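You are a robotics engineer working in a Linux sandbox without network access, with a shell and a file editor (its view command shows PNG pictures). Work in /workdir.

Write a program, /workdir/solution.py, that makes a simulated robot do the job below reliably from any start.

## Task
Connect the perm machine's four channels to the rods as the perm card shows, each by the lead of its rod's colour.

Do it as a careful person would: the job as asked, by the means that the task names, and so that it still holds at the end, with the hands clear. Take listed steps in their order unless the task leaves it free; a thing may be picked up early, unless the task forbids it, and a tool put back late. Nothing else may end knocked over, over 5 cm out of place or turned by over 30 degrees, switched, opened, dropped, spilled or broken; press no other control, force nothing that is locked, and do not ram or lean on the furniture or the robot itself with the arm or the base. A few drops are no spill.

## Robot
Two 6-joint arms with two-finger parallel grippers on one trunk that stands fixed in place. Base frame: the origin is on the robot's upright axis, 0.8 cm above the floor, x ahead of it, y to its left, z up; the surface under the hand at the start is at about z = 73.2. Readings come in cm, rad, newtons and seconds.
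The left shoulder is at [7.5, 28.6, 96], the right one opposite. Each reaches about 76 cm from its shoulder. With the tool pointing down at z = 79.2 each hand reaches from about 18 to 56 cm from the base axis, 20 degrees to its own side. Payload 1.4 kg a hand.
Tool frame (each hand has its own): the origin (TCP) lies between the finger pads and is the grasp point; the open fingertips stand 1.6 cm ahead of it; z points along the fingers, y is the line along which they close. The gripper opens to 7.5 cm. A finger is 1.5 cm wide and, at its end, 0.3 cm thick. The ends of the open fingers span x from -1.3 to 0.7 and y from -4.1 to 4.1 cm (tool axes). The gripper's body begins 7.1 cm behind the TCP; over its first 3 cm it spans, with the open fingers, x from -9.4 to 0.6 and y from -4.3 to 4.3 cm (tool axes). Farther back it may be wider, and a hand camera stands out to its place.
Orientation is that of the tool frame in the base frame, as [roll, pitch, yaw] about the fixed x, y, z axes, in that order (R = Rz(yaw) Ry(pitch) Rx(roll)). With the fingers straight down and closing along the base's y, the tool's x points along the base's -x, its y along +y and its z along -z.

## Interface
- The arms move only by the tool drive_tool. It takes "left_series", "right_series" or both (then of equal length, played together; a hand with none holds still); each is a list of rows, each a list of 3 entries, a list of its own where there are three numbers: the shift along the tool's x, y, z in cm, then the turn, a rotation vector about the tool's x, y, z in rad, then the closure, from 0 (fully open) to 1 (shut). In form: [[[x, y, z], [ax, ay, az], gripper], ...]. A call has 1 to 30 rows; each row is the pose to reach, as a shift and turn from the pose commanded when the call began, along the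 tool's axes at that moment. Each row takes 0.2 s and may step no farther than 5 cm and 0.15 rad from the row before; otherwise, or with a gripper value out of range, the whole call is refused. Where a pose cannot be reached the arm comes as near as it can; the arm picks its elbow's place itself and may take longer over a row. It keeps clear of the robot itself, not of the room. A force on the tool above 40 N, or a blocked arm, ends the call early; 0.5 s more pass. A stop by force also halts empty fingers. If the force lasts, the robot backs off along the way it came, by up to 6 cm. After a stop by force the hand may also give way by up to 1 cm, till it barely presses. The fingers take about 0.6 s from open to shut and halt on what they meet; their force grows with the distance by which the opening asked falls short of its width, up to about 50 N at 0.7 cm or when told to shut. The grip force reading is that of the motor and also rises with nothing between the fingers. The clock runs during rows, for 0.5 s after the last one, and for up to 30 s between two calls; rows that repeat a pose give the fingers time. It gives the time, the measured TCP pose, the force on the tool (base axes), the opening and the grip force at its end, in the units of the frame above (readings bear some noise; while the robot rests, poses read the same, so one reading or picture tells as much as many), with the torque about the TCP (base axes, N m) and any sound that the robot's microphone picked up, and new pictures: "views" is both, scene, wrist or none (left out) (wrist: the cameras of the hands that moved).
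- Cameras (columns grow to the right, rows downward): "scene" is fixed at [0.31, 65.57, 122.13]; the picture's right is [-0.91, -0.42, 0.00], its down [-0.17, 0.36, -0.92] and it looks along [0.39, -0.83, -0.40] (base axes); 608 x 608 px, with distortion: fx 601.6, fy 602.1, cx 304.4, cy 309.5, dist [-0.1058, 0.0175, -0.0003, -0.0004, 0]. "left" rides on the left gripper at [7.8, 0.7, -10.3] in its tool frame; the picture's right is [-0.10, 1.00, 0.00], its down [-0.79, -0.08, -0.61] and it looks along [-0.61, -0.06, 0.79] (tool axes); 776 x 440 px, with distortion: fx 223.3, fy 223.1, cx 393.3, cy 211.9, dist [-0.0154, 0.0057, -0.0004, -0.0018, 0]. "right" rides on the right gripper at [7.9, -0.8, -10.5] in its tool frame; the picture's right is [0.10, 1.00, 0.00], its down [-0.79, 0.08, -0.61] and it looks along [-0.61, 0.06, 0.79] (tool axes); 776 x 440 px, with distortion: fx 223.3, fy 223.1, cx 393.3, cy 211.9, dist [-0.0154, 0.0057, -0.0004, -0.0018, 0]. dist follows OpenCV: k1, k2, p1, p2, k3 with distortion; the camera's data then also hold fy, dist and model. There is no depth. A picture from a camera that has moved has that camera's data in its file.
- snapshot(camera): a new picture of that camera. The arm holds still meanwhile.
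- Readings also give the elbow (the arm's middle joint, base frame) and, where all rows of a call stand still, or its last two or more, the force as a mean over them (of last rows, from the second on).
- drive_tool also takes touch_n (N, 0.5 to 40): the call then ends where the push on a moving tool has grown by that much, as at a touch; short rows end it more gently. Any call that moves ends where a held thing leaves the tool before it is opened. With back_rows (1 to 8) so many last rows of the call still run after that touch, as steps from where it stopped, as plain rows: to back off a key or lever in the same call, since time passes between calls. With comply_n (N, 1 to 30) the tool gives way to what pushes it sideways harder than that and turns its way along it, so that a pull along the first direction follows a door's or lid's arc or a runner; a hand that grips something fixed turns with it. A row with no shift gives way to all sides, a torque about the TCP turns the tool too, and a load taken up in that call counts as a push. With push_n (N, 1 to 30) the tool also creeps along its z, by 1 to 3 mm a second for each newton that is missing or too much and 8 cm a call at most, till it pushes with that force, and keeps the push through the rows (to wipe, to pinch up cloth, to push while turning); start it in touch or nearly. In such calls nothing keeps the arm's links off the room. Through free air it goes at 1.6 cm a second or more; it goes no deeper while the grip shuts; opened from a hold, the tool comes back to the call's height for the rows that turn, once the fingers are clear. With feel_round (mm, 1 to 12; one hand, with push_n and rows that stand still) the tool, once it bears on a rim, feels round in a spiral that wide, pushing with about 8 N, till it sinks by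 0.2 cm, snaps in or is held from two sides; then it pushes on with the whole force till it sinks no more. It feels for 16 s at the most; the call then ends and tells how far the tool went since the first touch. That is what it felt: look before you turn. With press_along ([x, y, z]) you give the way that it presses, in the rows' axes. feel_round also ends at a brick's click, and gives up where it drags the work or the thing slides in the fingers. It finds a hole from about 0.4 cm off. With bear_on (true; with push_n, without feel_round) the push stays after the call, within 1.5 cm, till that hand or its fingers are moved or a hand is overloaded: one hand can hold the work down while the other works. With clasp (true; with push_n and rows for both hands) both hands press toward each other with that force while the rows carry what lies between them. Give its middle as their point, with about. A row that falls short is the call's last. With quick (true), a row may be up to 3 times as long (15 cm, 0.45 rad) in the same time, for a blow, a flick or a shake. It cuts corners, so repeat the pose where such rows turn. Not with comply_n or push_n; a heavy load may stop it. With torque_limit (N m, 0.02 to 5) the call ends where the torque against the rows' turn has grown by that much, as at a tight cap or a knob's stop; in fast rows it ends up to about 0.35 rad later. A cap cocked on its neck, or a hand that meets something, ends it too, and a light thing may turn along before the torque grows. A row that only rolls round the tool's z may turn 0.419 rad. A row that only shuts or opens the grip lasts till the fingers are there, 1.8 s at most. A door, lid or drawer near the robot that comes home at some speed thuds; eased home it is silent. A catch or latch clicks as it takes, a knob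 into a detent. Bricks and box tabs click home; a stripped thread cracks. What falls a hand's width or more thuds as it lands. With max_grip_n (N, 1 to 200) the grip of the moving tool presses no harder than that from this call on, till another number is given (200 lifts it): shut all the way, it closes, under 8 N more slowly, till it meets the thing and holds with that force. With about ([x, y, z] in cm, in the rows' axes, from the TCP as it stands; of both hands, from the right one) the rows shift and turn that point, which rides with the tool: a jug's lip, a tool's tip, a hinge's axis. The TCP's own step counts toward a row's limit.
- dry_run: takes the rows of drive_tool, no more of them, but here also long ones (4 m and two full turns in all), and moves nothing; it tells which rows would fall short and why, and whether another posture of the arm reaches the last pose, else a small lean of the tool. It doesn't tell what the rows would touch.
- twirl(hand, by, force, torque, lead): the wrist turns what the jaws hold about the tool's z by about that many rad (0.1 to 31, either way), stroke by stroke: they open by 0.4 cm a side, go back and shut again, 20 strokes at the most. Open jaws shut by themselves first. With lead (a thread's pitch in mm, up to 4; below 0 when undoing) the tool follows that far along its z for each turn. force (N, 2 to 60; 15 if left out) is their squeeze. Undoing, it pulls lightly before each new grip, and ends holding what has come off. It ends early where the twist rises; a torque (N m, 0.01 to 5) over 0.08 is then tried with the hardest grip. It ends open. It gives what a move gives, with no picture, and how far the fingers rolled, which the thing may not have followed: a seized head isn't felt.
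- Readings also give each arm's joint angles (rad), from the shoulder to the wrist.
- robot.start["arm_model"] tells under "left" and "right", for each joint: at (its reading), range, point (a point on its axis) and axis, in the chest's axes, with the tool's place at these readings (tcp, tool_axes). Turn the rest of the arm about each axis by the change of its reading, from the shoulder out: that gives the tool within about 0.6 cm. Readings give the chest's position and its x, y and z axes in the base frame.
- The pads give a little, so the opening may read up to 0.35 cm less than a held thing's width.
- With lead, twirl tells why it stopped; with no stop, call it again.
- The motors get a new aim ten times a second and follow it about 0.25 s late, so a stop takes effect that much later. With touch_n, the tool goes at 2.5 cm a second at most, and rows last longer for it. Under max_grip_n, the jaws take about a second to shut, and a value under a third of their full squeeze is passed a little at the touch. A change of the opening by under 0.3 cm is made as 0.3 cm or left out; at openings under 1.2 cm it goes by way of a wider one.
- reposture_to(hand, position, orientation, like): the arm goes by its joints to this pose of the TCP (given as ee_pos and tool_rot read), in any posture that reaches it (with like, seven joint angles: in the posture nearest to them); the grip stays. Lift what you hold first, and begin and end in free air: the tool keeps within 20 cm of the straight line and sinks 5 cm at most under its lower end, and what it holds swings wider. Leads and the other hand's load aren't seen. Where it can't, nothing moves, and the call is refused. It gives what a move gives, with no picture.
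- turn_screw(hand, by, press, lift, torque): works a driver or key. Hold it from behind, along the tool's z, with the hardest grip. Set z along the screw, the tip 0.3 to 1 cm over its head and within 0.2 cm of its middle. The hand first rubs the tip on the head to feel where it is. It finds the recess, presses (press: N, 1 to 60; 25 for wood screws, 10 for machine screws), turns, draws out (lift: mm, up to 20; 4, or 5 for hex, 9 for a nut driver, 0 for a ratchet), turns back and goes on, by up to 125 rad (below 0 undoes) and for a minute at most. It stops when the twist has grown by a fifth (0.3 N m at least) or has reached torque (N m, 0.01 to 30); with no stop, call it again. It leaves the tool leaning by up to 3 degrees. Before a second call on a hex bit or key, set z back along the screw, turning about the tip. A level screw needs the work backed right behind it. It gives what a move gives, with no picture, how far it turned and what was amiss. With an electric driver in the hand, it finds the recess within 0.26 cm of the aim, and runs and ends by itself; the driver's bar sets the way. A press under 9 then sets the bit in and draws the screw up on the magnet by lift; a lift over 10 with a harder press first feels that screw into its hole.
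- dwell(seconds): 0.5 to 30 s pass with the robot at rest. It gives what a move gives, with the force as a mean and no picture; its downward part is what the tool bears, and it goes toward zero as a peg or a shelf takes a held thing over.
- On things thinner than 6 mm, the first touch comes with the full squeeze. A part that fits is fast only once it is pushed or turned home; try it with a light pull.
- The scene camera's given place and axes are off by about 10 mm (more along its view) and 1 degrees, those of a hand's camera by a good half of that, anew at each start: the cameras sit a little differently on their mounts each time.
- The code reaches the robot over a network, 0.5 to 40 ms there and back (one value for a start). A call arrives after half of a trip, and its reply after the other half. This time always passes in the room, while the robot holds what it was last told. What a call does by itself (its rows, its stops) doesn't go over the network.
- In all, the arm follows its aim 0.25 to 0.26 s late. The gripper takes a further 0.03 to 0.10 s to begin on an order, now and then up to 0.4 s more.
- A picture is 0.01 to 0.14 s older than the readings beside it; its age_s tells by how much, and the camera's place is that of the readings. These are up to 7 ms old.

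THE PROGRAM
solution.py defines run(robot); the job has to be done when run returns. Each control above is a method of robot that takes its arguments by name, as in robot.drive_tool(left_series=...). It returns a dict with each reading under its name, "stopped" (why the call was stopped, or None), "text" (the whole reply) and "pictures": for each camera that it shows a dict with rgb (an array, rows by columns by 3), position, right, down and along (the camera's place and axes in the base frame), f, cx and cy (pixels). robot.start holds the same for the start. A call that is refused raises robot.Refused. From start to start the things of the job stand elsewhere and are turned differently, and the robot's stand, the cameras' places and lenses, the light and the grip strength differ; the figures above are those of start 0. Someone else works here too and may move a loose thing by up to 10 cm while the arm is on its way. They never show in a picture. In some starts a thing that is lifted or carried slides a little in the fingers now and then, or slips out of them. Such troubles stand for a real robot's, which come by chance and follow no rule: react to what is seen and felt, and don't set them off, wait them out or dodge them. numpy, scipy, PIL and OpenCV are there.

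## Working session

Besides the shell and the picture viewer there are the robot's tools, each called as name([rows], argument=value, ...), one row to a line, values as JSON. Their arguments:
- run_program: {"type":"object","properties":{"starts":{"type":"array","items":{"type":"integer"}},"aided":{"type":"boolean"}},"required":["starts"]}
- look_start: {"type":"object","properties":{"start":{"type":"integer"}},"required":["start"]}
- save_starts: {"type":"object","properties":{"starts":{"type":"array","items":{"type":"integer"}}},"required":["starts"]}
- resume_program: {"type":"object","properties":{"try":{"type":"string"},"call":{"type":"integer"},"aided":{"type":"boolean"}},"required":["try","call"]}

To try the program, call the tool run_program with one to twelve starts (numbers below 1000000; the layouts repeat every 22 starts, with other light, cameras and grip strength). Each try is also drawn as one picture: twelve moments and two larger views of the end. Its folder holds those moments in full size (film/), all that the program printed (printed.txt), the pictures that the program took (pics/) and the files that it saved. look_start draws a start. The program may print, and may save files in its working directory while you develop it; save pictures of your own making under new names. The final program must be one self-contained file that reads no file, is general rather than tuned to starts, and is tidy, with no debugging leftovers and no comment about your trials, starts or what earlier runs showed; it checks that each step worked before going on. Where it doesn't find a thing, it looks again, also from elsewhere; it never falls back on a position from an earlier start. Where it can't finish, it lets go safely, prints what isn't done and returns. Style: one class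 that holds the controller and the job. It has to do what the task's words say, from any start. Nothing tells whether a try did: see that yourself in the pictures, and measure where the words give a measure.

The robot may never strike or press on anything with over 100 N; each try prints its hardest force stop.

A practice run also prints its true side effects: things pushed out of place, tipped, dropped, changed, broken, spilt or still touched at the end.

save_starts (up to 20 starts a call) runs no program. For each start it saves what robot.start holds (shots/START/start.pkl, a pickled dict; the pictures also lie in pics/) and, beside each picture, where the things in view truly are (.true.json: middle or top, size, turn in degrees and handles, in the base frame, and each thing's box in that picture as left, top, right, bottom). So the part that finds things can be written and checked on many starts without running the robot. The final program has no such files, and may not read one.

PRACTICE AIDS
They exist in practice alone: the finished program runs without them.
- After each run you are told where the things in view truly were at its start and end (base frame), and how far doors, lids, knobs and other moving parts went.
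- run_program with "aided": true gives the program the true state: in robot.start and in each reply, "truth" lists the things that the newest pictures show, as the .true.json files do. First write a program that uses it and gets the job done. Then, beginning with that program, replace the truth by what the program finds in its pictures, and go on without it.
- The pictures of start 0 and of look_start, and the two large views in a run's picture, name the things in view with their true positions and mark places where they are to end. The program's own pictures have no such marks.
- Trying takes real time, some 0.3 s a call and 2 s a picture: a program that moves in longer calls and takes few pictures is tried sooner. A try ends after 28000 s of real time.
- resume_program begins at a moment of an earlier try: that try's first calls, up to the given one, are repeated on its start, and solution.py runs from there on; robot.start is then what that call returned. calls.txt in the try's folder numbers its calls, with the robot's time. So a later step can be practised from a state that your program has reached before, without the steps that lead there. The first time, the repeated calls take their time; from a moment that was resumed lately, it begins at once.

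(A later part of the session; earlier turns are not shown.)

```bash
cd /workdir; cat src/00_head* src/10_arm* src/15_travel*
```

```text
"""Wire the perm machine's four channels to the rods as the perm card shows.

Lengths are in cm. A pose is (origin, axes). The hand frame sits at the TCP with z from the
fingertips to the wrist and x away from the camera. The machine's and the holder's frames sit
under the middle of their fronts with x along the sockets; a plug's sits in the middle of its
body with x along its pin.

One Kalman filter holds the arms' joint errors, the camera mounts, the table's height and the
poses of the things. It is fed by fitting the things' outlines to the hand cameras' pictures.
"""
import itertools
from contextlib import suppress
from types import SimpleNamespace

import cv2
import numpy as np
from scipy import ndimage
from scipy.spatial.transform import Rotation

SIDE = {"left": 1, "right": -1}
OTHER = {"left": "right", "right": "left"}
COLOURS = ("red", "green", "blue", "yellow")
TONES = {"light": (.33, .33, .33), "dark": (-.33, -.33, -.33), "red": (.8, -1., 0.),
         "green": (-.9, 1., 0.), "blue": (-.8, 0., 1.), "yellow": (.35, .45, -1.)}
UNITS = ("machine", "holder")

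# The parts.
UNIT_HEIGHT = {"machine": 11.7, "holder": 6.7}
UNIT_WIDTH, UNIT_DEPTH = 20.6, 12.
SOCKETS = np.array([(0, y, 4.05) for y in (7.2, 2.4, -2.4, -7.2)])
RING_RADIUS, CAP_RADIUS, CAP_DEPTH = .81, 1.59, 1.31
BAND = ((-9.97, 9.97), (1.89, 6.62))
DISPLAY = ((-9.44, -2.10), (7.90, 10.88))
PLUG_HALF = np.array([1.36, .68, .68])
PLUG_ROUNDING, PIN, BOOT, CORD = .28, 1.38, 1.08, 42.

# The hand. FINGER_EDGE is a finger's outline as its camera sees it, y from the pad outward.
TOOL_TO_HAND = np.diag([-1., 1., -1.])
FINGER_EDGE = np.array([(-.65, 2.26, 5.4), (-.63, 2.18, 4.62), (-.63, .68, 1.02), (-.64, .21, -1.63),
                        (-.54, -.03, -1.76), (.68, -.07, -1.56), (3.97, .09, 2.2)])
FINGER = np.array([(x, y, z) for x, thick, z in [
    (-.6, .3, -1.75), (.7, .3, -1.56), (-.63, .7, 1), (-.63, 1.5, 3), (-.65, 2.3, 5.4), (1.9, .6, -.4),
    (3.2, .9, .9), (5.2, 1.5, 2.3), (7.3, 2, 3.6), (9.4, 2.3, 4.8)] for y in (0, thick)])
HOUSING = np.array([(x, side * y, z) for side in (1, -1) for x, y, z in [
    (0, 4.5, 7), (4.5, 4.5, 7), (9.4, 4.5, 7), (9.4, 0, 7), (0, 4.5, 10), (9.4, 4.5, 10),
    (-9.3, 2.2, 9), (-6.5, 2.2, 11), (-10.5, 2.2, 11.5), (1, 3, 15), (9, 5, 13), (11, 5, 18), (2, 4, 24)]])
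FULL_OPENING, GRASP_OPENING, HELD_OPENING = 7.5, 2.7, 1.3
WORK_TILT = 45
DIRECT = (WORK_TILT, False, 0, 0)

# The arm, from the shoulder out.
JOINTS = [0, 1, 3, 4, 5, 6]
STIFFNESS = np.array([80., 80., 80., 10., 10., 10.])
FLEX = np.array([.001, .001, .001, .009, .009, .009])
BACKLASH = np.array([.0028, 0, 0, 0, .001, .001])
PLAY = np.array([.0025, .0015, .001, .0015, .0025, .0025])

# Where each quantity lies in the filter's state.
SLOTS = {name: slice(6 * i, 6 * i + 6) for i, name in enumerate(
    [(kind, hand) for hand in SIDE for kind in ("offset", "play", "mount")]
    + ["machine", "holder", "plug", "held"])}
TABLE = 6 * len(SLOTS)
UP = np.array([0., 0., 1.])
WIDE_SEARCH = (7, 6, 5, 4, 3, 2, 2)
LYING_SPREAD, RAISED_SPREAD = (1., 1., .15, .3, .06, .1), (.6, .6, .3, .3, .2, .3)


def turn(vector):
    return cv2.Rodrigues(np.array(vector, float))[0]


def turn_vector(axes):
    return Rotation.from_matrix(axes).as_rotvec()


def axes_of(yaw, pitch=0., roll=0.):
    return turn([0, 0, yaw]) @ turn([0, pitch, 0]) @ turn([roll, 0, 0])


def compose(a, b):
    return a[0] + a[1] @ b[0], a[1] @ b[1]


def invert(a):
    return -a[1].T @ a[0], a[1].T


def place(pose, points):
    return np.asarray(points, float) @ pose[1].T + pose[0]


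def lattice(*axes):
    return np.array(list(itertools.product(*axes)), float)


def norm(vectors):
    return np.linalg.norm(vectors, axis=-1)


def disc(centre, radius):
    angles = np.linspace(0, 2 * np.pi, 32, endpoint=False)
    return centre + radius * np.c_[0 * angles, np.cos(angles), np.sin(angles)]


def rounded_box(half, radius):
    ways = lattice(*[(0, .5, 1)] * 3)
    ways = ways[ways.max(1) == 1]
    corner = half - radius + radius * ways / norm(ways)[:, None]
    return np.vstack([corner * signs for signs in lattice(*[(-1, 1)] * 3)])


def box_distance(points, low, high):
    beyond = np.maximum(low - points, points - high)
    return norm(np.maximum(beyond, 0)) + np.minimum(beyond.max(-1), 0)


def shifted(pose, shift):
    return pose[0] + shift, pose[1]


def heading(pose):
    return np.arctan2(pose[1][1, 0], pose[1][0, 0])


def level(pose):
    return pose[0], axes_of(heading(pose))


def unrolled(pose):
    """A plug's pose without its roll, and without its pitch unless that is marked."""
    pitch = -np.arcsin(pose[1][2, 0])
    return pose[0], axes_of(heading(pose), pitch * (abs(pitch) > .12))


def grip(tilt, backward=False, lean=0, skew=0):
    """The hand's pose in the frame of a lying plug, with the fingertips just off the table."""
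    tilt, lean, skew = np.radians([tilt, lean, skew])
    axes = axes_of(np.pi * backward, -tilt)
    tips = FINGER[[0, 2]] @ axes.T
    height = (.15 - PLUG_HALF[2] + .5 * abs(np.sin(lean))) / np.cos(lean) - tips[:, 2].min()
    return compose((np.zeros(3), axes_of(skew, 0, lean)), (np.array([-tips[:, 0].mean(), 0, height]), axes))


def gape(hold):
    """The opening that the fingers need for a hold."""
    return GRASP_OPENING + 2.4 * abs(hold[1][0, 1])


def sample(image, pixels):
    pixels = np.asarray(pixels, np.float32)
    grid = pixels.reshape(-1, *pixels.shape[-2:])
    values = cv2.remap(image, grid[..., 0], grid[..., 1], cv2.INTER_LINEAR)
    return values.reshape(pixels.shape[:-1] + image.shape[2:])


PLUG_BODY = rounded_box(PLUG_HALF, PLUG_ROUNDING)
PLUG_BOOT = np.vstack([disc([-PLUG_HALF[0], 0, 0], .42), disc([-PLUG_HALF[0] - BOOT, 0, 0], .3)])
CAP = np.vstack([disc([x, 0, 0], CAP_RADIUS) for x in (0, CAP_DEPTH)])
PIN_TIP = np.array([PLUG_HALF[0] + PIN, 0, 0])
HOME_DEPTH, SHALLOW = 1.2, .7
PUSHES = ((12, 2.5), (15, 2.5), (18, 2.5), (20, 3), (21, 3), (22, 3), (24, 3.5), (26, 3.5), (28, 3.5))  # N, degrees
CELL = .2
TABLE_GRID = np.stack(np.meshgrid(np.arange(14, 80, CELL), np.arange(-64, 64, CELL), 0), -1)[:, :, 0]


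class Trouble(Exception):
    """A step didn't work."""


class PermJob:
    """The controller and the job."""

    def __init__(self, robot):
        self.robot = robot
        self.reading = robot.start
        self.arms = {hand: self.build_arm(hand) for hand in SIDE}
        self.state = np.zeros(TABLE + 1)
        self.covariance = np.zeros((TABLE + 1, TABLE + 1))
        self.state[TABLE], self.covariance[TABLE, TABLE] = 74., 1.5 ** 2
        for hand in SIDE:
            self.assume(("offset", hand), 0, [.02, .03, .03, .045, .04, .06])
            self.assume(("play", hand), 0, PLAY)
            self.assume(("mount", hand), 0, [.4, .4, .8, .008, .008, .008])
        self.known = set()
        self.card = None
        self.rods = None
        self.seated = {}
        self.holding = None
        self.at_work = set(SIDE)
        self.colour = None
        self.loose = []
        self.cords = None
        self.sounds = ""
        self.attempts = []
        self.pushed = []

    # ------------------------------------------------------------------ kinematics

    def build_arm(self, hand):
        start = self.robot.start
        model, picture = start["arm_model"][hand], start["pictures"][hand]
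        chest = np.array(start["chest position"], float)
        axes = np.array(model["axis"], float)[JOINTS]
        tool = Rotation.from_matrix(np.array(model["tool_axes"]).T).as_matrix()
        rest = chest + model["tcp"], tool @ TOOL_TO_HAND
        lens = np.array([picture[way] for way in ("right", "down", "along")]).T
        camera = np.array(picture["position"], float), Rotation.from_matrix(lens).as_matrix()
        angles = np.array(model["at"], float)[JOINTS]
        return SimpleNamespace(
            zero=angles, rest=rest, limits=np.array(model["range"], float)[JOINTS].T,
            points=chest + np.array(model["point"])[JOINTS], axes=axes / norm(axes)[:, None],
            camera=compose(invert(rest), camera), command=angles.copy(), closure=0., grey=np.ones(3),
            sag=np.zeros(6), load=np.zeros(6), lash=np.zeros(6),
            friction=np.array([.008, .02, .016, .013, .014, .008]))

    def links(self, hand, angles):
        """The hand's pose, and a point on each joint's axis and its direction."""
        arm = self.arms[hand]
        moved, points, axes = (np.zeros(3), np.eye(3)), [], []
        for point, axis, change in zip(arm.points, arm.axes, angles - arm.zero):
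            points.append(moved[0] + moved[1] @ point)
            axes.append(moved[1] @ axis)
            step = turn(axis * change)
            moved = compose(moved, (point - step @ point, step))
        return compose(moved, arm.rest), np.array(points), np.array(axes)

    def jacobian(self, hand, angles, at=(0, 0, 0)):
        pose, points, axes = self.links(hand, angles)
        return np.vstack([np.cross(axes, place(pose, at) - points).T, axes.T])

    def motors(self, hand):
        return np.array(self.reading[hand + "_joint angles"], float)[JOINTS]

    def droop(self, hand, angles):
        """How far each joint lies from its motor, by backlash, the arm's weight and its push."""
        pose, points, axes = self.links(hand, angles)
        masses = np.array([0, 1.5, 1., .45, .4, .75])
        middles = np.vstack([(points[:-1] + points[1:]) / 2, place(pose, [4, 0, 9])])
        weight = [-.0981 * masses[i:] @ np.cross(axes[i], middles[i:] - points[i])[:, 2] for i in range(6)]
        return self.arms[hand].lash + FLEX * (weight - .75 * self.arms[hand].load)

    def joint_error(self, hand, state):
        return state[SLOTS["offset", hand]] + state[SLOTS["play", hand]]

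    def true_angles(self, hand, motors=None):
        motors = self.motors(hand) if motors is None else motors
        return motors + self.droop(hand, motors) + self.joint_error(hand, self.state)

    def hand_pose(self, hand, motors=None):
        return self.links(hand, self.true_angles(hand, motors))[0]

    def reach(self, hand, pose, seed=None, margin=.04):
        """Motor angles that truly put the hand at a pose, or None."""
        arm = self.arms[hand]
        if seed is None:
            outward = pose[0] - arm.points[0]
            bearing = np.arctan2(outward[1], outward[0])
            across = axes_of(-bearing) @ pose[1][:, 1]
            roll = np.arctan2(-across[0], across[1])
            seed = np.array([-SIDE[hand] * bearing, .7, 1.8, .3, 1.57, SIDE[hand] * roll])
        low, high = arm.limits[0] + margin, arm.limits[1] - margin
        motors = np.clip(seed, low, high)
        error = self.true_angles(hand, motors) - motors
        for _ in range(16):
            at, points, axes = self.links(hand, motors + error)
            miss = np.r_[pose[0] - at[0], 20 * turn_vector(pose[1] @ at[1].T)]
            if norm(miss) < .005:
                return motors
            slopes = np.c_[np.cross(axes, at[0] - points), 20 * axes]
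            step = np.linalg.solve(slopes @ slopes.T + .1 * np.eye(6), slopes @ miss)
            motors = np.clip(motors + step * min(1, .5 / abs(step).max()), low, high)
        return None

    # ------------------------------------------------------------------ motion

    def take(self, reply):
        """Keep a reply's readings; a joint that has moved may lie anywhere in its play."""
        before = {hand: self.motors(hand) for hand in SIDE}
        self.reading = reply
        self.sounds += str(reply.get("heard") or "")
        for hand in SIDE:
            kept = np.exp(-abs(self.motors(hand) - before[hand]) / .01 - .02)
            slot = SLOTS["play", hand]
            self.state[slot] *= kept
            self.covariance[slot] *= kept[:, None]
            self.covariance[:, slot] *= kept
            self.loosen(("play", hand), PLAY * np.sqrt(1 - kept ** 2))

    def drive(self, hand, commands, hold=0):
        """Send joint commands, one a row. False if the robot cut them short."""
        arm = self.arms[hand]
        rows, last = [], arm.command
        for command in list(commands) + [commands[-1]] * hold:
            shift, axes = compose(invert(self.links(hand, last)[0]), self.links(hand, command)[0])
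            count = int(max(norm(shift) / 4.5, norm(turn_vector(axes)) / .135)) + 1
            rows += list(np.linspace(last, command, count + 1)[1:])
            last = command
        while rows:
            sent, origin, series = arm.command, invert(self.links(hand, arm.command)[0]), []
            while rows and len(series) < 30 and (not series or norm(series[-1][1]) < 2.5):
                arm.command = rows.pop(0)
                shift, axes = compose(origin, self.links(hand, arm.command)[0])
                series.append([(TOOL_TO_HAND @ shift).tolist(),
                               (TOOL_TO_HAND @ turn_vector(axes)).tolist(), arm.closure])
            try:
                self.take(self.robot.drive_tool(**{hand + "_series": series}))
            except self.robot.Refused:
                arm.command = sent
                return False
            if self.reading["stopped"]:
                arm.command, arm.load = self.motors(hand), np.zeros(6)
                return False
        return True

    def follow(self, hand, path, hold=4, learn=True, bias=0.):
        """Take the motors along a path, leading each by its friction and backlash."""
        arm = self.arms[hand]
        last, way, run, commands = self.motors(hand), np.zeros(6), np.zeros(6), []
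        slack = arm.lash
        for angles in path:
            step, last = angles - last, angles
            run = np.where(step * run > 0, run + step, np.where(step == 0, run, step))
            way = np.clip(way + step / .0015, -1, 1)
            arm.lash = np.clip(arm.lash - 2 * step, -BACKLASH, BACKLASH)
            commands.append(angles + slack - arm.lash + arm.sag + way * arm.friction)
        if not self.drive(hand, np.array(commands) + bias, hold):
            return False
        if learn and hold > 2:
            short = np.clip(last + slack - arm.lash - self.motors(hand), -.008, .008) * (abs(run) > .02)
            arm.sag += .2 * short
            arm.friction = np.clip(arm.friction + .2 * short * way, .002, .06)
        return True

    def line(self, hand, start, pose, speed):
        """Motor angles along a straight line that eases to its end, or None."""
        begin = self.hand_pose(hand, start)
        shift, spin = pose[0] - begin[0], turn_vector(pose[1] @ begin[1].T)
        count = int(max(norm(shift) / (.2 * speed), norm(spin) / .09)) + 2
        path = [start]
        for part in np.sin(np.linspace(0, np.pi / 2, count + 1)[1:]):
            path.append(self.reach(hand, (begin[0] + part * shift, turn(part * spin) @ begin[1]), path[-1], .01))
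            if path[-1] is None:
                return None
        return path[1:]

    def slide(self, hand, pose, speed=6., hold=4, learn=True):
        path = self.line(hand, self.motors(hand), pose, speed)
        return path is not None and self.follow(hand, path, hold, learn)

    @staticmethod
    def swing(start, goal):
        count = int(abs(goal - start).max() / .08) + 3
        return [start + part * (goal - start) for part in np.sin(np.linspace(0, np.pi / 2, count)[1:]) ** 2]

    def set_opening(self, hand, opening, hold=4):
        self.arms[hand].closure = float(1 - opening / FULL_OPENING)
        return self.drive(hand, [self.arms[hand].command], hold)

    def opening(self, hand):
        return self.reading[hand + "_width"]

    def hand_points(self, opening, loaded=False):
        finger = FINGER + [0, opening / 2, 0]
        plug = place(self.pose("held"), lattice((-2.5, 0, PIN_TIP[0]), (-.6, .6), (-.6, .6)))
        return np.vstack([finger, finger * [1, -1, 1], HOUSING] + [plug] * loaded)

    def clearance(self, points):
        """How far points stay from the units, the seated plugs, the card and the robot's trunk."""
        gaps = [box_distance(points, np.array([-20, -36, 0]), np.array([14, 36, 93])).min()]
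        for unit in self.known:
            boxes = [self.unit_box(unit)[[0, -1]]]
            boxes += [SOCKETS[index] + [(-4.5, -.7, -4), (0, .7, .7)] for name, index in self.seated if name == unit]
            if unit == "holder":
                boxes.append(np.array([(15, -26, 0), (45, 26, 28)]))
            local = place(invert(self.pose(unit)), points)
            gaps += [box_distance(local, *box).min() for box in boxes]
        return min(gaps)

    def route(self, hand, start, goal):
        """A way between two postures that keeps clear of things, or None."""
        points = self.hand_points(self.opening(hand), self.holding == hand)
        ends = [self.hand_pose(hand, motors) for motors in (start, goal)]
        for lift, back in ((7.5, 0), (8, 5), (12, 0), (12, 8), (17, 0), (17, 8), (22, 3)):
            legs = []
            for motors, pose in zip((start, goal), ends):
                rise = max(0, self.state[TABLE] + lift - pose[0][2])
                shift = np.array([-np.clip(pose[0][0] - 34, 0, back), 0, rise])
                legs.append(self.line(hand, motors, shifted(pose, shift), 10) if norm(shift) > .5 else [motors])
            if None in legs:
                continue
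            path = legs[0] + self.swing(legs[0][-1], legs[1][-1]) + legs[1][-2::-1] + [goal]
            poses = [ends[0]] + [self.hand_pose(hand, motors) for motors in path]
            gaps = np.array([min(self.clearance(cloud), cloud[:, 2].min() - self.state[TABLE] - 1.5)
                             for cloud in (place(pose, points) for pose in poses)])
            places = np.array([pose[0] for pose in poses])
            wanted = np.minimum(*(gaps[end] - .3 + .2 * norm(places - places[end]) for end in (0, -1)))
            if (gaps > np.minimum(wanted, 2)).all():
                return path
        return None

    def travel(self, hand, pose):
        """Take a hand to a pose, with the other one out of its way unless that is busy."""
        goal = self.reach(hand, pose)
        if goal is None:
            return False
        for other in self.at_work - {hand, self.holding}:
            if not self.arms[other].load.any():
                self.park(other)
        self.at_work.add(hand)
        for _ in range(2):
            path = self.route(hand, self.motors(hand), goal)
            if path is None or not self.follow(hand, path):
                return False
            if self.holding == hand or norm(self.hand_pose(hand)[0] - pose[0]) < 2:
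                return True
            self.relax(hand)
        return False

    def relax(self, hand):
        """Make the pose where a hand is its commanded one."""
        self.note("NOTE relax", self.arms[hand].command - self.motors(hand))  #D
        motors, reading = self.motors(hand), self.reading
        with suppress(self.robot.Refused):
            self.take(self.robot.reposture_to(hand=hand, position=reading[hand + "_ee_pos"],
                                              orientation=reading[hand + "_tool_rot"],
                                              like=reading[hand + "_joint angles"]))
            self.arms[hand].command = motors

    def park(self, hand):
        goal = self.reach(hand, (np.array([28, 50 * SIDE[hand], 99]), axes_of(0, -.15)))
        for _ in range(3):
            path = self.route(hand, self.motors(hand), goal)
            if path is not None and self.follow(hand, path, 0):
                self.at_work.discard(hand)
                return
            self.slide(hand, shifted(self.hand_pose(hand), [-2, 0, 4]))
        raise Trouble(f"the {hand} hand can't get out of the way")
```

```bash
cd /workdir; cat src/20_* src/30_* src/40_*
```

```text
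    # ------------------------------------------------------------------ the filter

    def assume(self, name, values, spread):
        slot = SLOTS[name]
        self.state[slot] = values
        self.covariance[slot] = 0
        self.covariance[:, slot] = 0
        self.loosen(name, spread)

    def loosen(self, name, spread):
        self.covariance[SLOTS[name], SLOTS[name]] += np.diag(np.square(spread))

    def assume_pose(self, name, pose, spread):
        origin = pose[0] - (0 if name == "held" else self.state[TABLE] * UP)
        self.assume(name, np.r_[origin, Rotation.from_matrix(pose[1]).as_euler("ZYX")], spread)

    def pose(self, name, state=None):
        """A thing's pose in the base frame; that of the held plug in the hand frame."""
        state = self.state if state is None else state
        values = state[SLOTS[name]]
        return values[:3] + (0 if name == "held" else state[TABLE] * UP), axes_of(*values[3:])

    def camera(self, shot, frame=None, state=None):
        """The pose of a shot's camera in a thing's frame, the hand's, or the base frame."""
        state = self.state if state is None else state
        mount = state[SLOTS["mount", shot.hand]]
        pose = compose(self.arms[shot.hand].camera, (mount[:3], turn(mount[3:])))
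        if frame not in ("hand", "held"):
            pose = compose(self.links(shot.hand, shot.angles + self.joint_error(shot.hand, state))[0], pose)
        return pose if frame in (None, "hand") else compose(invert(self.pose(frame, state)), pose)

    def sensitivity(self, shot, frame, state):
        """How the camera shifts and turns in that frame with each entry of the state."""
        origin, axes = self.camera(shot, frame, state)
        slopes = np.zeros((6, len(state)))
        names = [("mount", shot.hand)] + [frame] * (frame != "hand")
        if frame not in ("hand", "held"):
            names.append(("offset", shot.hand))
        for i in np.r_[(TABLE, *(SLOTS[name] for name in names))]:
            moved = self.camera(shot, frame, state + 1e-5 * (np.arange(len(state)) == i))
            spin = moved[1] @ axes.T
            slopes[:, i] = np.r_[moved[0] - origin, spin[2, 1], spin[0, 2], spin[1, 0]] / 1e-5
        slopes[:, SLOTS["play", shot.hand]] = slopes[:, SLOTS["offset", shot.hand]]
        return slopes

    def correct(self, shot, frame, state, points, normals, offsets, weights):
        """One Kalman step on how far model points lie off in the picture, along their normals."""
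        camera = self.camera(shot, frame, state)
        here = self.project(shot, camera, points)
        pull = np.stack([((self.project(shot, camera, points + 1e-3 * way) - here) * normals).sum(1) / 1e-3
                         for way in np.eye(3)], 1)
        rows = -np.c_[pull, np.cross(points - camera[0], pull)]
        slopes = self.sensitivity(shot, frame, state)
        information = rows.T @ (rows * weights[:, None]) @ slopes
        spread = self.covariance @ slopes.T
        gain = spread @ np.linalg.inv(np.eye(6) + information @ spread)
        covariance = self.covariance - gain @ information @ self.covariance
        change = gain @ (rows.T @ (weights * offsets) + information @ (state - self.state))
        moved = slopes @ change
        surprise = moved @ np.linalg.solve(slopes @ spread + 1e-10 * np.eye(6), moved)
        return self.state + change, (covariance + covariance.T) / 2, surprise

    def explain(self, shot, frame, points, pixels):
        """The likeliest state that puts points of a thing near these pixels."""
        guess = self.state
        for _ in range(4):
            miss = pixels - self.project(shot, self.camera(shot, frame, guess), points)
            guess = self.correct(shot, frame, guess, np.repeat(points, 2, 0), np.tile(np.eye(2), (len(points), 1)),
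                                 miss.ravel(), np.full(miss.size, .3))[0]
        return guess

    def fit(self, shot, frame, state=None, radii=(5, 4, 3, 2, 2)):
        """Fit a thing's outlines to a shot's edges; nothing is kept until the fit is accepted."""
        state = self.state if state is None else state
        result = SimpleNamespace(match=0., surprise=0., count=0)
        for radius in radii:
            camera = self.camera(shot, frame, state)
            points, normals, tones, noise = self.outlines(shot, frame, state)
            if len(points) < 12:
                return SimpleNamespace(match=0., surprise=0., count=0)
            offsets, found = self.find_edges(shot, self.project(shot, camera, points), normals, tones, radius)
            weights = found / (1 + (offsets / (.45 * radius)) ** 2) ** 2 / noise ** 2
            state, covariance, surprise = self.correct(shot, frame, state, points, normals, offsets, weights)
            result = SimpleNamespace(state=state, covariance=covariance, surprise=surprise, count=len(points),
                                     match=np.mean(found & (abs(offsets) < np.maximum(1, 1.3 * noise))))
        return result

    def accept(self, result, match=.65, surprise=40):
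        if result.match < match or result.surprise > surprise:
            return False
        self.state, self.covariance = result.state, result.covariance
        return True

    # ------------------------------------------------------------------ pictures

    def look(self, hand):
        """A new picture, white-balanced on the grey gripper."""
        picture = self.robot.snapshot(camera=hand)["pictures"][hand]
        motors = self.motors(hand)
        shot = SimpleNamespace(
            hand=hand, angles=motors + self.droop(hand, motors), opening=self.opening(hand),
            rgb=np.asarray(picture["rgb"], np.float32), holding=self.holding == hand, backdrop=None,
            focal=np.array([picture["f"], picture.get("fy", picture["f"])]),
            centre=np.array([picture["cx"], picture["cy"]]), dist=np.array(picture.get("dist", np.zeros(5))))
        housing = lattice([-.6], np.linspace(-2.5, 2.5, 30), np.linspace(6.5, 8, 10))
        grey = self.arms[hand].grey
        grey += sample(shot.rgb, self.project(shot, self.camera(shot, "hand"), housing)).mean(0)
        shot.rgb = shot.rgb * np.clip(grey.mean() / grey, .75, 1.35).astype(np.float32)
        shot.smooth = cv2.GaussianBlur(shot.rgb, (0, 0), 1.2)
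        shot.masks = self.colour_masks(cv2.GaussianBlur(shot.rgb, (0, 0), .6))
        return shot

    @staticmethod
    def project(shot, camera, points):
        seen = (points - camera[0]) @ camera[1]
        depth = np.maximum(seen[..., 2], .3)
        x, y = seen[..., 0] / depth, seen[..., 1] / depth
        k1, k2, p1, p2, k3 = shot.dist
        square = np.minimum(x * x + y * y, 6)
        gain = 1 + square * (k1 + square * (k2 + square * k3)) + np.clip(2 * (p1 * y + p2 * x), -.1, .1)
        return np.stack([x * gain + p2 * square, y * gain + p1 * square], -1) * shot.focal + shot.centre

    @staticmethod
    def colour_masks(rgb):
        hue, strength, value = np.moveaxis(cv2.cvtColor(rgb, cv2.COLOR_RGB2HSV), -1, 0)
        masks = {"red": (strength > .52) & ((hue < 14) | (hue > 335)),
                 "yellow": (strength > .58) & (hue > 30) & (hue < 66),
                 "green": (strength > .33) & (hue > 85) & (hue < 165),
                 "blue": (strength > .42) & (hue > 200) & (hue < 245)}
        return {colour: np.float32(mask & (value > 28)) for colour, mask in masks.items()}

    def clear_view(self, shot, frame=None, state=None, units=False):
        """Where the view of a thing isn't blocked by the hand, by plugs or by the units."""
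        solids = []
        if frame != "hand":
            camera, half = self.camera(shot, "hand", state), shot.opening / 2
            wide = max(4.5, half + 2.3)
            solids += [(camera, lattice((-.7, 1.2), (-wide, wide), (5.2, 6))),
                       (camera, lattice((0, 6), (-4.5, 4.5), (6, 12)))]
            if frame != "held":
                finger = np.vstack([FINGER_EDGE, [(7, 0, 5.4), (-.6, 0, 5.4), (-.6, 0, 1)]]) + [0, half, 0]
                solids += [(camera, finger[part] * [1, side, 1]) for side in (1, -1)
                           for part in ([0, 1, 2, 6, 7, 8, 9], [2, 3, 4, 5, 6, 9])]
        if frame not in ("hand", "plug", "held"):
            cameras = [self.camera(shot, "held", state)] * shot.holding
            cameras += [compose(invert(self.seat(index)), self.camera(shot, unit, state))
                        for unit, index in self.seated]
            solids += [(camera, part) for camera in cameras for part in (PLUG_BODY, PLUG_BOOT)]
        if units:
            solids += [(self.camera(shot, unit, state), self.unit_box(unit)) for unit in self.known]
        clear = np.ones(shot.rgb.shape[:2], np.uint8)
        for camera, points in solids:
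            points = points[(points - camera[0]) @ camera[1][:, 2] > .5]
            if len(points) > 2:
                cv2.fillConvexPoly(clear, cv2.convexHull(np.int32(self.project(shot, camera, points).round())), 0)
        return cv2.erode(clear, np.ones((5, 5), np.uint8)).astype(np.float32)

    @staticmethod
    def seat(index, gap=0.):
        """The pose, in its unit, of a plug that lacks `gap` of being home."""
        return SOCKETS[index] - [PLUG_HALF[0] + gap, 0, 0], np.eye(3)

    @staticmethod
    def unit_box(unit):
        return lattice((0, UNIT_DEPTH), (-UNIT_WIDTH / 2, UNIT_WIDTH / 2), (0, UNIT_HEIGHT[unit]))

    def solids(self, shot, frame, camera):
        """A thing's parts as (points, tone inside, error of an edge in pixels, test for edges that count).

        Glossy faces lose their colour at a grazing angle, so of a part seen end on only the near end counts.
        """
        def end_on(point):
            return (point - camera[0])[0] > .9 * norm(point - camera[0])

        if frame == "machine":
            return ([(disc(socket, RING_RADIUS), TONES["light"], .6, None) for socket in SOCKETS]
                    + [(lattice([0], *panel), TONES["dark"], .8, None) for panel in (BAND, DISPLAY)])
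        if frame == "holder":
            return [(CAP + socket, TONES[colour], 1., (lambda x, y, z: x < .2) if end_on(socket) else None)
                    for socket, colour in zip(SOCKETS, self.rods)]
        tone = TONES[self.colour]
        if camera[0][0] > -.7 * norm(camera[0]):
            return [(PLUG_BODY, tone, .9, None)]
        reach = -.9 if end_on(0) else 2
        parts = [(PLUG_BODY, tone, .9, lambda x, y, z: (x < reach) & ((z > -.4) | (abs(y) > .4))),
                 (PLUG_BOOT[:32], np.subtract(TONES["dark"], tone), .9, lambda x, y, z: z > -.1)]
        if frame == "held" and shot.backdrop and end_on(0):
            tone = TONES["light"] if shot.backdrop == "holder" else tone
            parts.append((PLUG_BODY, tone, .7, lambda x, y, z: (x > 0) & (z > .5) & (abs(y) < .45)))
        return parts

    def shapes(self, shot, frame, camera):
        """The same, with each part's points cut down to the corners of its outline."""
        if frame == "hand":
            edge = FINGER_EDGE + [0, shot.opening / 2, 0]
            return [(corners, TONES["dark"], 1.2, None) for corners in (edge[::-1], edge * [1, -1, 1])]
        shapes = []
        for points, *rest in self.solids(shot, frame, camera):
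            rim = cv2.convexHull(np.float32(self.project(shot, camera, points)), returnPoints=False).ravel()
            shapes.append((points[np.r_[rim, rim[0]]], *rest))
        return shapes

    def outlines(self, shot, frame, state):
        """The visible points of those outlines, with their outward normals, tones and errors."""
        camera = self.camera(shot, frame, state)
        rows = []
        for corners, tone, noise, counts in self.shapes(shot, frame, camera):
            run = np.r_[0, np.cumsum(norm(np.diff(self.project(shot, camera, corners), axis=0)))]
            stops = np.linspace(1, run[-1] - 1, int(np.clip(run[-1] / 2, 16, 150)))
            before, points, after = (np.stack([np.interp(stops + step, run, c) for c in corners.T], 1)
                                     for step in (-.7, 0, .7))
            along = self.project(shot, camera, after) - self.project(shot, camera, before)
            normals = along[:, ::-1] * [1, -1] / (norm(along)[:, None] + 1e-9)
            part = np.c_[points, normals, np.tile([*tone, noise], (len(points), 1))]
            rows.append(part[counts(*points.T)] if counts else part)
        rows = np.vstack(rows)
        pixels = self.project(shot, camera, rows[:, :3])
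        visible = sample(self.clear_view(shot, frame, state), pixels) > .99
        for colour in COLOURS:
            if frame == "machine" or frame == "plug" and colour != self.colour:
                visible &= sample(shot.masks[colour], pixels - rows[:, 3:5]) < .3
        rows = rows[visible]
        return rows[:, :3], rows[:, 3:5], rows[:, 5:8], rows[:, 8]

    @staticmethod
    def find_edges(shot, pixels, normals, tones, radius):
        """How far along each normal the tone drops most steeply, and whether it drops at all."""
        steps = np.arange(-radius - 2, radius + 2.1, .5)
        profiles = sample(shot.rgb, pixels[:, None] + steps[:, None] * normals[:, None])
        drops = -2 * ndimage.gaussian_filter1d((profiles * tones[:, None]).sum(2), 1.6, order=1, mode="nearest")
        peaks = (drops == ndimage.maximum_filter1d(drops, 3)) & (abs(steps) <= radius + .5)
        scores = peaks * drops * np.exp(-.5 * (steps / radius) ** 2)
        best = np.clip(scores.argmax(1), 1, len(steps) - 2)
        before, top, after = (drops[np.arange(len(best)), best + step] for step in (-1, 0, 1))
        offsets = steps[best] + .25 * (before - after) / np.minimum(before - 2 * top + after, -1e-6)
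        found = (scores.max(1) > 0) & (top > max(2., .2 * np.median(top)))
        return np.where(found, offsets, 0), found

    def best_shift(self, shot, frame, shifts, gap=2.5):
        """The shift of a thing, in its own frame, that puts its outlines on the most contrast, and its score."""
        points, normals, tones, _ = self.outlines(shot, frame, self.state)
        if len(points) < 8:
            return np.zeros(3), 0.
        few = slice(None, None, len(points) // 60 + 1)
        pixels = self.project(shot, self.camera(shot, frame), points[few] + shifts[:, None])
        step = sample(shot.smooth, pixels - gap * normals[few]) - sample(shot.smooth, pixels + gap * normals[few])
        scores = np.tanh((step * tones[few]).sum(2) / 50).mean(1)
        return shifts[scores.argmax()], scores.max()

    def calibrate_mount(self, shot):
        """Find how the camera sits on the hand from the open fingers."""
        lens = self.arms[shot.hand].camera[1]
        across = np.arange(-1.6, 1.61, .2)
        shift = self.best_shift(shot, "hand", lattice(across, across, np.arange(-3, 3.1, .3)) @ lens.T, 3)[0]
        guess = self.state.copy()
        guess[SLOTS["mount", shot.hand]][:3] -= shift @ lens
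        return self.accept(self.fit(shot, "hand", guess), .8)

    # ------------------------------------------------------------------ machine, holder and card

    @staticmethod
    def front_pattern(unit, scale):
        """What a unit's front looks like, and the unit's points at the pattern's corners."""
        top = 11.45 if unit == "machine" else 6.65
        y, z = np.meshgrid(np.arange(10.3, -10.31, -1 / scale), np.arange(top, 1.05, -1 / scale))
        aside = abs(y[..., None] - SOCKETS[:, 1]).min(-1)
        radius = np.hypot(aside, z - SOCKETS[0, 2])
        pattern = 1. * (radius < CAP_RADIUS)
        if unit == "machine":
            pattern = np.ones_like(y)
            for (ys, zs), shade in ((BAND, .45), (DISPLAY, .15), (((0, 9.8), (7.75, 10.95)), .8)):
                pattern[(y > ys[0]) & (y < ys[1]) & (z > zs[0]) & (z < zs[1])] = shade
            pattern[(aside < .4) & (z > 4.85) & (z < 6.35)] = .7
            pattern[radius < RING_RADIUS] = .9
        corners = lattice([0], y[0, [0, -1]], z[[0, -1], 0])
        return cv2.GaussianBlur(pattern.astype(np.float32), (0, 0), .6), corners

    def search_unit(self, shot, unit):
        """Find a unit anywhere before the robot by the pattern of its front."""
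        scale = 2.5
        pattern, corners = self.front_pattern(unit, scale)
        image = shot.rgb.mean(2) / 128 if unit == "machine" else sum(shot.masks.values())
        image = cv2.GaussianBlur(image, (0, 0), 1)
        camera = self.camera(shot)
        y, z = np.meshgrid(np.arange(42, -42, -1 / scale), np.arange(19, -8, -1 / scale))
        spots = np.int32(lattice((0, pattern.shape[1] - 1), (0, pattern.shape[0] - 1)))
        grain = np.float32(np.indices(y.shape).sum(0) % 2 * .1)  # keeps blank areas from correlating
        hits = []
        for distance, yaw, roll in lattice(15 * 1.06 ** np.arange(22), np.arange(-2, 3) * .24, np.arange(-2, 3) * .06):
            middle = np.array([camera[0][0] + distance, camera[0][1], self.state[TABLE]])
            plane = place((middle, axes_of(yaw, 0, roll)), np.stack([0 * y, y, z], -1))
            scores = cv2.matchTemplate(sample(image, self.project(shot, camera, plane)) + grain, pattern,
                                       cv2.TM_CCOEFF_NORMED)
            row, column = np.unravel_index(scores.argmax(), scores.shape)
            hits.append((scores[row, column], yaw, plane[row + spots[:, 1], column + spots[:, 0]]))
        saved = self.state.copy(), self.covariance.copy(), self.rods
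        for _, yaw, spanned in sorted(hits, key=lambda hit: -hit[0])[:6]:
            self.assume(unit, [*spanned.mean(0)[:2], .02, yaw, 0, 0], [8, 8, .1, .3, .012, .01])
            guess = self.explain(shot, unit, corners, self.project(shot, camera, spanned))
            if unit == "holder" and saved[2] is None:
                caps = self.project(shot, self.camera(shot, unit, guess), np.array([disc(s, 1) for s in SOCKETS]))
                shares = np.array([sample(shot.masks[colour], caps).mean(1) for colour in COLOURS])
                self.rods = [COLOURS[i] for i in shares.argmax(0)]
                if len(set(self.rods)) < 4:
                    continue
            result = self.fit(shot, unit, guess, WIDE_SEARCH)
            if result.count > 60 and self.accept(result, .75):
                self.known.add(unit)
                return True
        self.state, self.covariance, self.rods = saved
        return False

    def track_unit(self, shot, unit):
        """Refine a unit's pose, if it shows where it is thought to be or near there."""
        if unit not in self.known:
            return False
        result = self.fit(shot, unit)
        if result.count < 40:
            return False
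        if self.accept(result, .8):
            return True
        across = np.arange(-4.2, 4.3, .3)
        shift = self.best_shift(shot, unit, lattice(np.arange(-3, 3.1), across, across))[0]
        corners = self.front_pattern(unit, 1)[1]
        guess = self.explain(shot, unit, corners, self.project(shot, self.camera(shot, unit), corners + shift))
        result = self.fit(shot, unit, guess, WIDE_SEARCH)
        return result.count >= 40 and self.accept(result, .68)

    def read_card(self, shot):
        """The colours of the dots in the card's four lines, from the top, if they all show."""
        if "holder" not in self.known:
            return None
        y, z = np.meshgrid(np.arange(32, -32, -.2), np.arange(30, -4, -.2))
        pixels = self.project(shot, self.camera(shot, "holder"), np.stack([22 + .45 * z, y, z], -1))
        clear = sample(self.clear_view(shot, units=True), pixels)
        marks = []
        for colour in COLOURS:
            inked = np.uint8(sample(shot.masks[colour], pixels) * clear > .4)
            _, _, sizes, middles = cv2.connectedComponentsWithStats(cv2.erode(inked, np.ones((5, 5), np.uint8)))
            marks.append(middles[1:][np.argsort(-sizes[1:, 4])[:4]])
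        for choice in itertools.product(*marks):
            order = np.argsort([middle[1] for middle in choice])
            steps = np.diff(np.array(choice)[order], axis=0)
            across, down = steps.mean(0)
            if 12 < down < 32 and abs(across) < .6 * down and norm(steps - steps.mean(0)).max() < .25 * down:
                return [COLOURS[i] for i in order]
        return None

    # ------------------------------------------------------------------ leads

    def thickness(self, shot, points):
        """How deep, in cm, points lie in a patch of the current colour; below 0 where they don't show."""
        camera = self.camera(shot)
        pixels = self.project(shot, camera, points)
        depth = (points - camera[0]) @ camera[1][:, 2]
        bridge = cv2.getStructuringElement(cv2.MORPH_ELLIPSE, (9, 9))
        mask = cv2.morphologyEx(np.uint8(shot.masks[self.colour]), cv2.MORPH_CLOSE, bridge)
        inside = np.maximum(sample(cv2.distanceTransform(mask, cv2.DIST_L2, 5), pixels) - .4, 0)
        steep = (camera[0] - points)[..., 2] > .25 * norm(camera[0] - points)
        shown = (sample(self.clear_view(shot, units=True), pixels) > .5) & steep & (depth > 0)
        return np.where(shown, inside * depth / shot.focal[0], -1)

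    def spot_plugs(self, shot, colours):
        """The patches in a shot that may be plugs; those that aren't plainly lying ones have no quality."""
        points = TABLE_GRID + (self.state[TABLE] + PLUG_HALF[2]) * UP
        plugs = []
        for self.colour in colours:
            thickness = self.thickness(shot, points)
            labels, count = ndimage.label(thickness > .42)
            for label in range(1, min(count, 15) + 1):
                blob = labels == label
                if .5 < thickness[blob].max() < 1.9:
                    pose, quality = self.measure_plug(shot, np.average(points[blob], 0, thickness[blob] - .4))
                    plugs.append(SimpleNamespace(colour=self.colour, pose=pose, quality=quality, shot=shot))
        return plugs

    def fit_plug(self, shot, pose, turns, radius):
        """Fit a plug near a pose, starting from the best of these turns about the upright."""
        raised = pose[0][2] > self.state[TABLE] + PLUG_HALF[2] + .4
        spread = RAISED_SPREAD if raised else LYING_SPREAD
        guesses, near = [], np.arange(-radius, radius + .01, .2)
        for axes in (axes_of(yaw) @ pose[1] for yaw in turns):
            self.assume_pose("plug", (pose[0], axes), spread)
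            shift, score = self.best_shift(shot, "plug", lattice(near, near, [0]) @ axes, 2)
            guesses.append((score, (pose[0] + axes @ shift, axes)))
        self.assume_pose("plug", max(guesses, key=lambda guess: guess[0])[1], spread)
        return self.fit(shot, "plug", radii=(3, 3, 2, 2))

    def measure_plug(self, shot, middle):
        """The pose of a lying plug whose body shows about here, and how well it shows."""
        nothing = (middle, np.eye(3)), 0.
        if self.fit_plug(shot, nothing[0], np.arange(12) * np.pi / 12, .8).match < .4:
            return nothing
        middle, axes = self.pose("plug")
        ends = [self.cord_end(shot, (middle, axes @ axes_of(half))) for half in (0, np.pi)]
        result = self.fit_plug(shot, (middle, axes), np.pi * np.argmax(ends) + np.array([-.2, 0, .2]), .4)
        if result.match < .72 or result.surprise > 25 or max(ends) < .6:
            return nothing
        camera = self.camera(shot, "plug", result.state)
        axis = self.project(shot, camera, lattice(np.linspace(-3, 3, 9), [0], [0]))
        filled = self.filled(shot, camera)
        if sample(self.clear_view(shot), axis).min() < .5 or filled < .35:
            return nothing
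        quality = result.match * filled * min(1, .3 + abs(ends[0] - ends[1])) / norm(camera[0])
        return level(self.pose("plug", result.state)), quality

    def filled(self, shot, camera):
        """How much of a plug's body has its colour, for a camera in the plug's frame."""
        body = lattice(np.linspace(-1, 1, 6), (-.4, 0, .4), (-.4, 0, .4))
        return sample(shot.masks[self.colour], self.project(shot, camera, body)).mean()

    def cord_end(self, shot, pose):
        """How much the back of a plug in this pose looks like a dark boot with a cord."""
        camera = compose(invert(pose), self.camera(shot))
        boot = self.project(shot, camera, lattice((-1.9, -2.1, -2.3), (-.15, 0, .15), [.1]))
        body = self.project(shot, camera, lattice((-.8, 0, .8), [0], [0]))
        dark = 1 - sample(shot.rgb, boot).max(1).mean() / (sample(shot.rgb, body).max(1).mean() + 1)
        cord = self.project(shot, camera, lattice((-2.8, -3.2, -3.6), np.linspace(-.4, .4, 7), [-.1]))
        return np.clip(dark, -.2, .6) * 2 + sample(shot.masks[self.colour], cord).reshape(3, -1).max(1).mean()

    def cross_check(self, plug, shots):
        """Follow the line of sight to a plug in the other shots: it may be none, or hang over a cord."""
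        self.colour = plug.colour
        sight = self.camera(plug.shot)[0] - plug.pose[0]
        line = plug.pose[0] + np.arange(0, 6, .15)[:, None] * sight / sight[2]
        thickness = np.array([self.thickness(shot, line) for shot in shots])
        votes = np.where(thickness < 0, 0, np.minimum(thickness, .8) - .25).sum(0)
        best = votes.argmax()
        witnesses = [shot for shot, row in zip(shots, thickness) if row[best] > .3]
        if plug.quality and votes[0] > max(0, votes[best] - .12 * len(witnesses)):
            return
        plug.quality = 0.
        known = any(old.colour == plug.colour and norm(old.pose[0] - line[best]) < 2 for old in self.loose)
        if len(witnesses) > 1 and votes[best] > .5 and not known:
            witnesses.sort(key=lambda shot: norm(self.camera(shot)[0] - line[best]))
            plug.pose, plug.quality = self.measure_raised_plug(witnesses[:4], line[best])
            self.note("NOTE raised", plug.colour, plug.pose[0], np.degrees(Rotation.from_matrix(plug.pose[1]).as_euler("ZYX")), plug.quality * 100, len(witnesses))  #D

    def measure_raised_plug(self, shots, middle):
        """The pose of a plug in any attitude whose body several shots show here, and how well it shows."""
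        def score(axes):
            self.assume_pose("plug", (middle, axes), RAISED_SPREAD)
            return sum(self.best_shift(shot, "plug", lattice(*[(-.3, 0, .3)] * 3), 2)[1]
                       + .2 * self.cord_end(shot, (middle, axes)) for shot in shots)

        attitudes = lattice(np.arange(16) * np.pi / 8, (-.4, 0, .4, .8, 1.2))
        self.assume_pose("plug", (middle, max((axes_of(*angles) for angles in attitudes), key=score)), RAISED_SPREAD)
        saved, matches = (self.state.copy(), self.covariance.copy()), []
        for shot in shots * 2:
            self.loosen("plug", [.1, .1, .1, .03, .03, .03])
            result = self.fit(shot, "plug", radii=(4, 3, 2))
            matches.append(result.match * self.accept(result, .45))
        pose, match = unrolled(self.pose("plug")), np.sort(matches[len(shots):])[-2]
        self.state, self.covariance = saved
        return pose, match / 100 * (match > .6)
```

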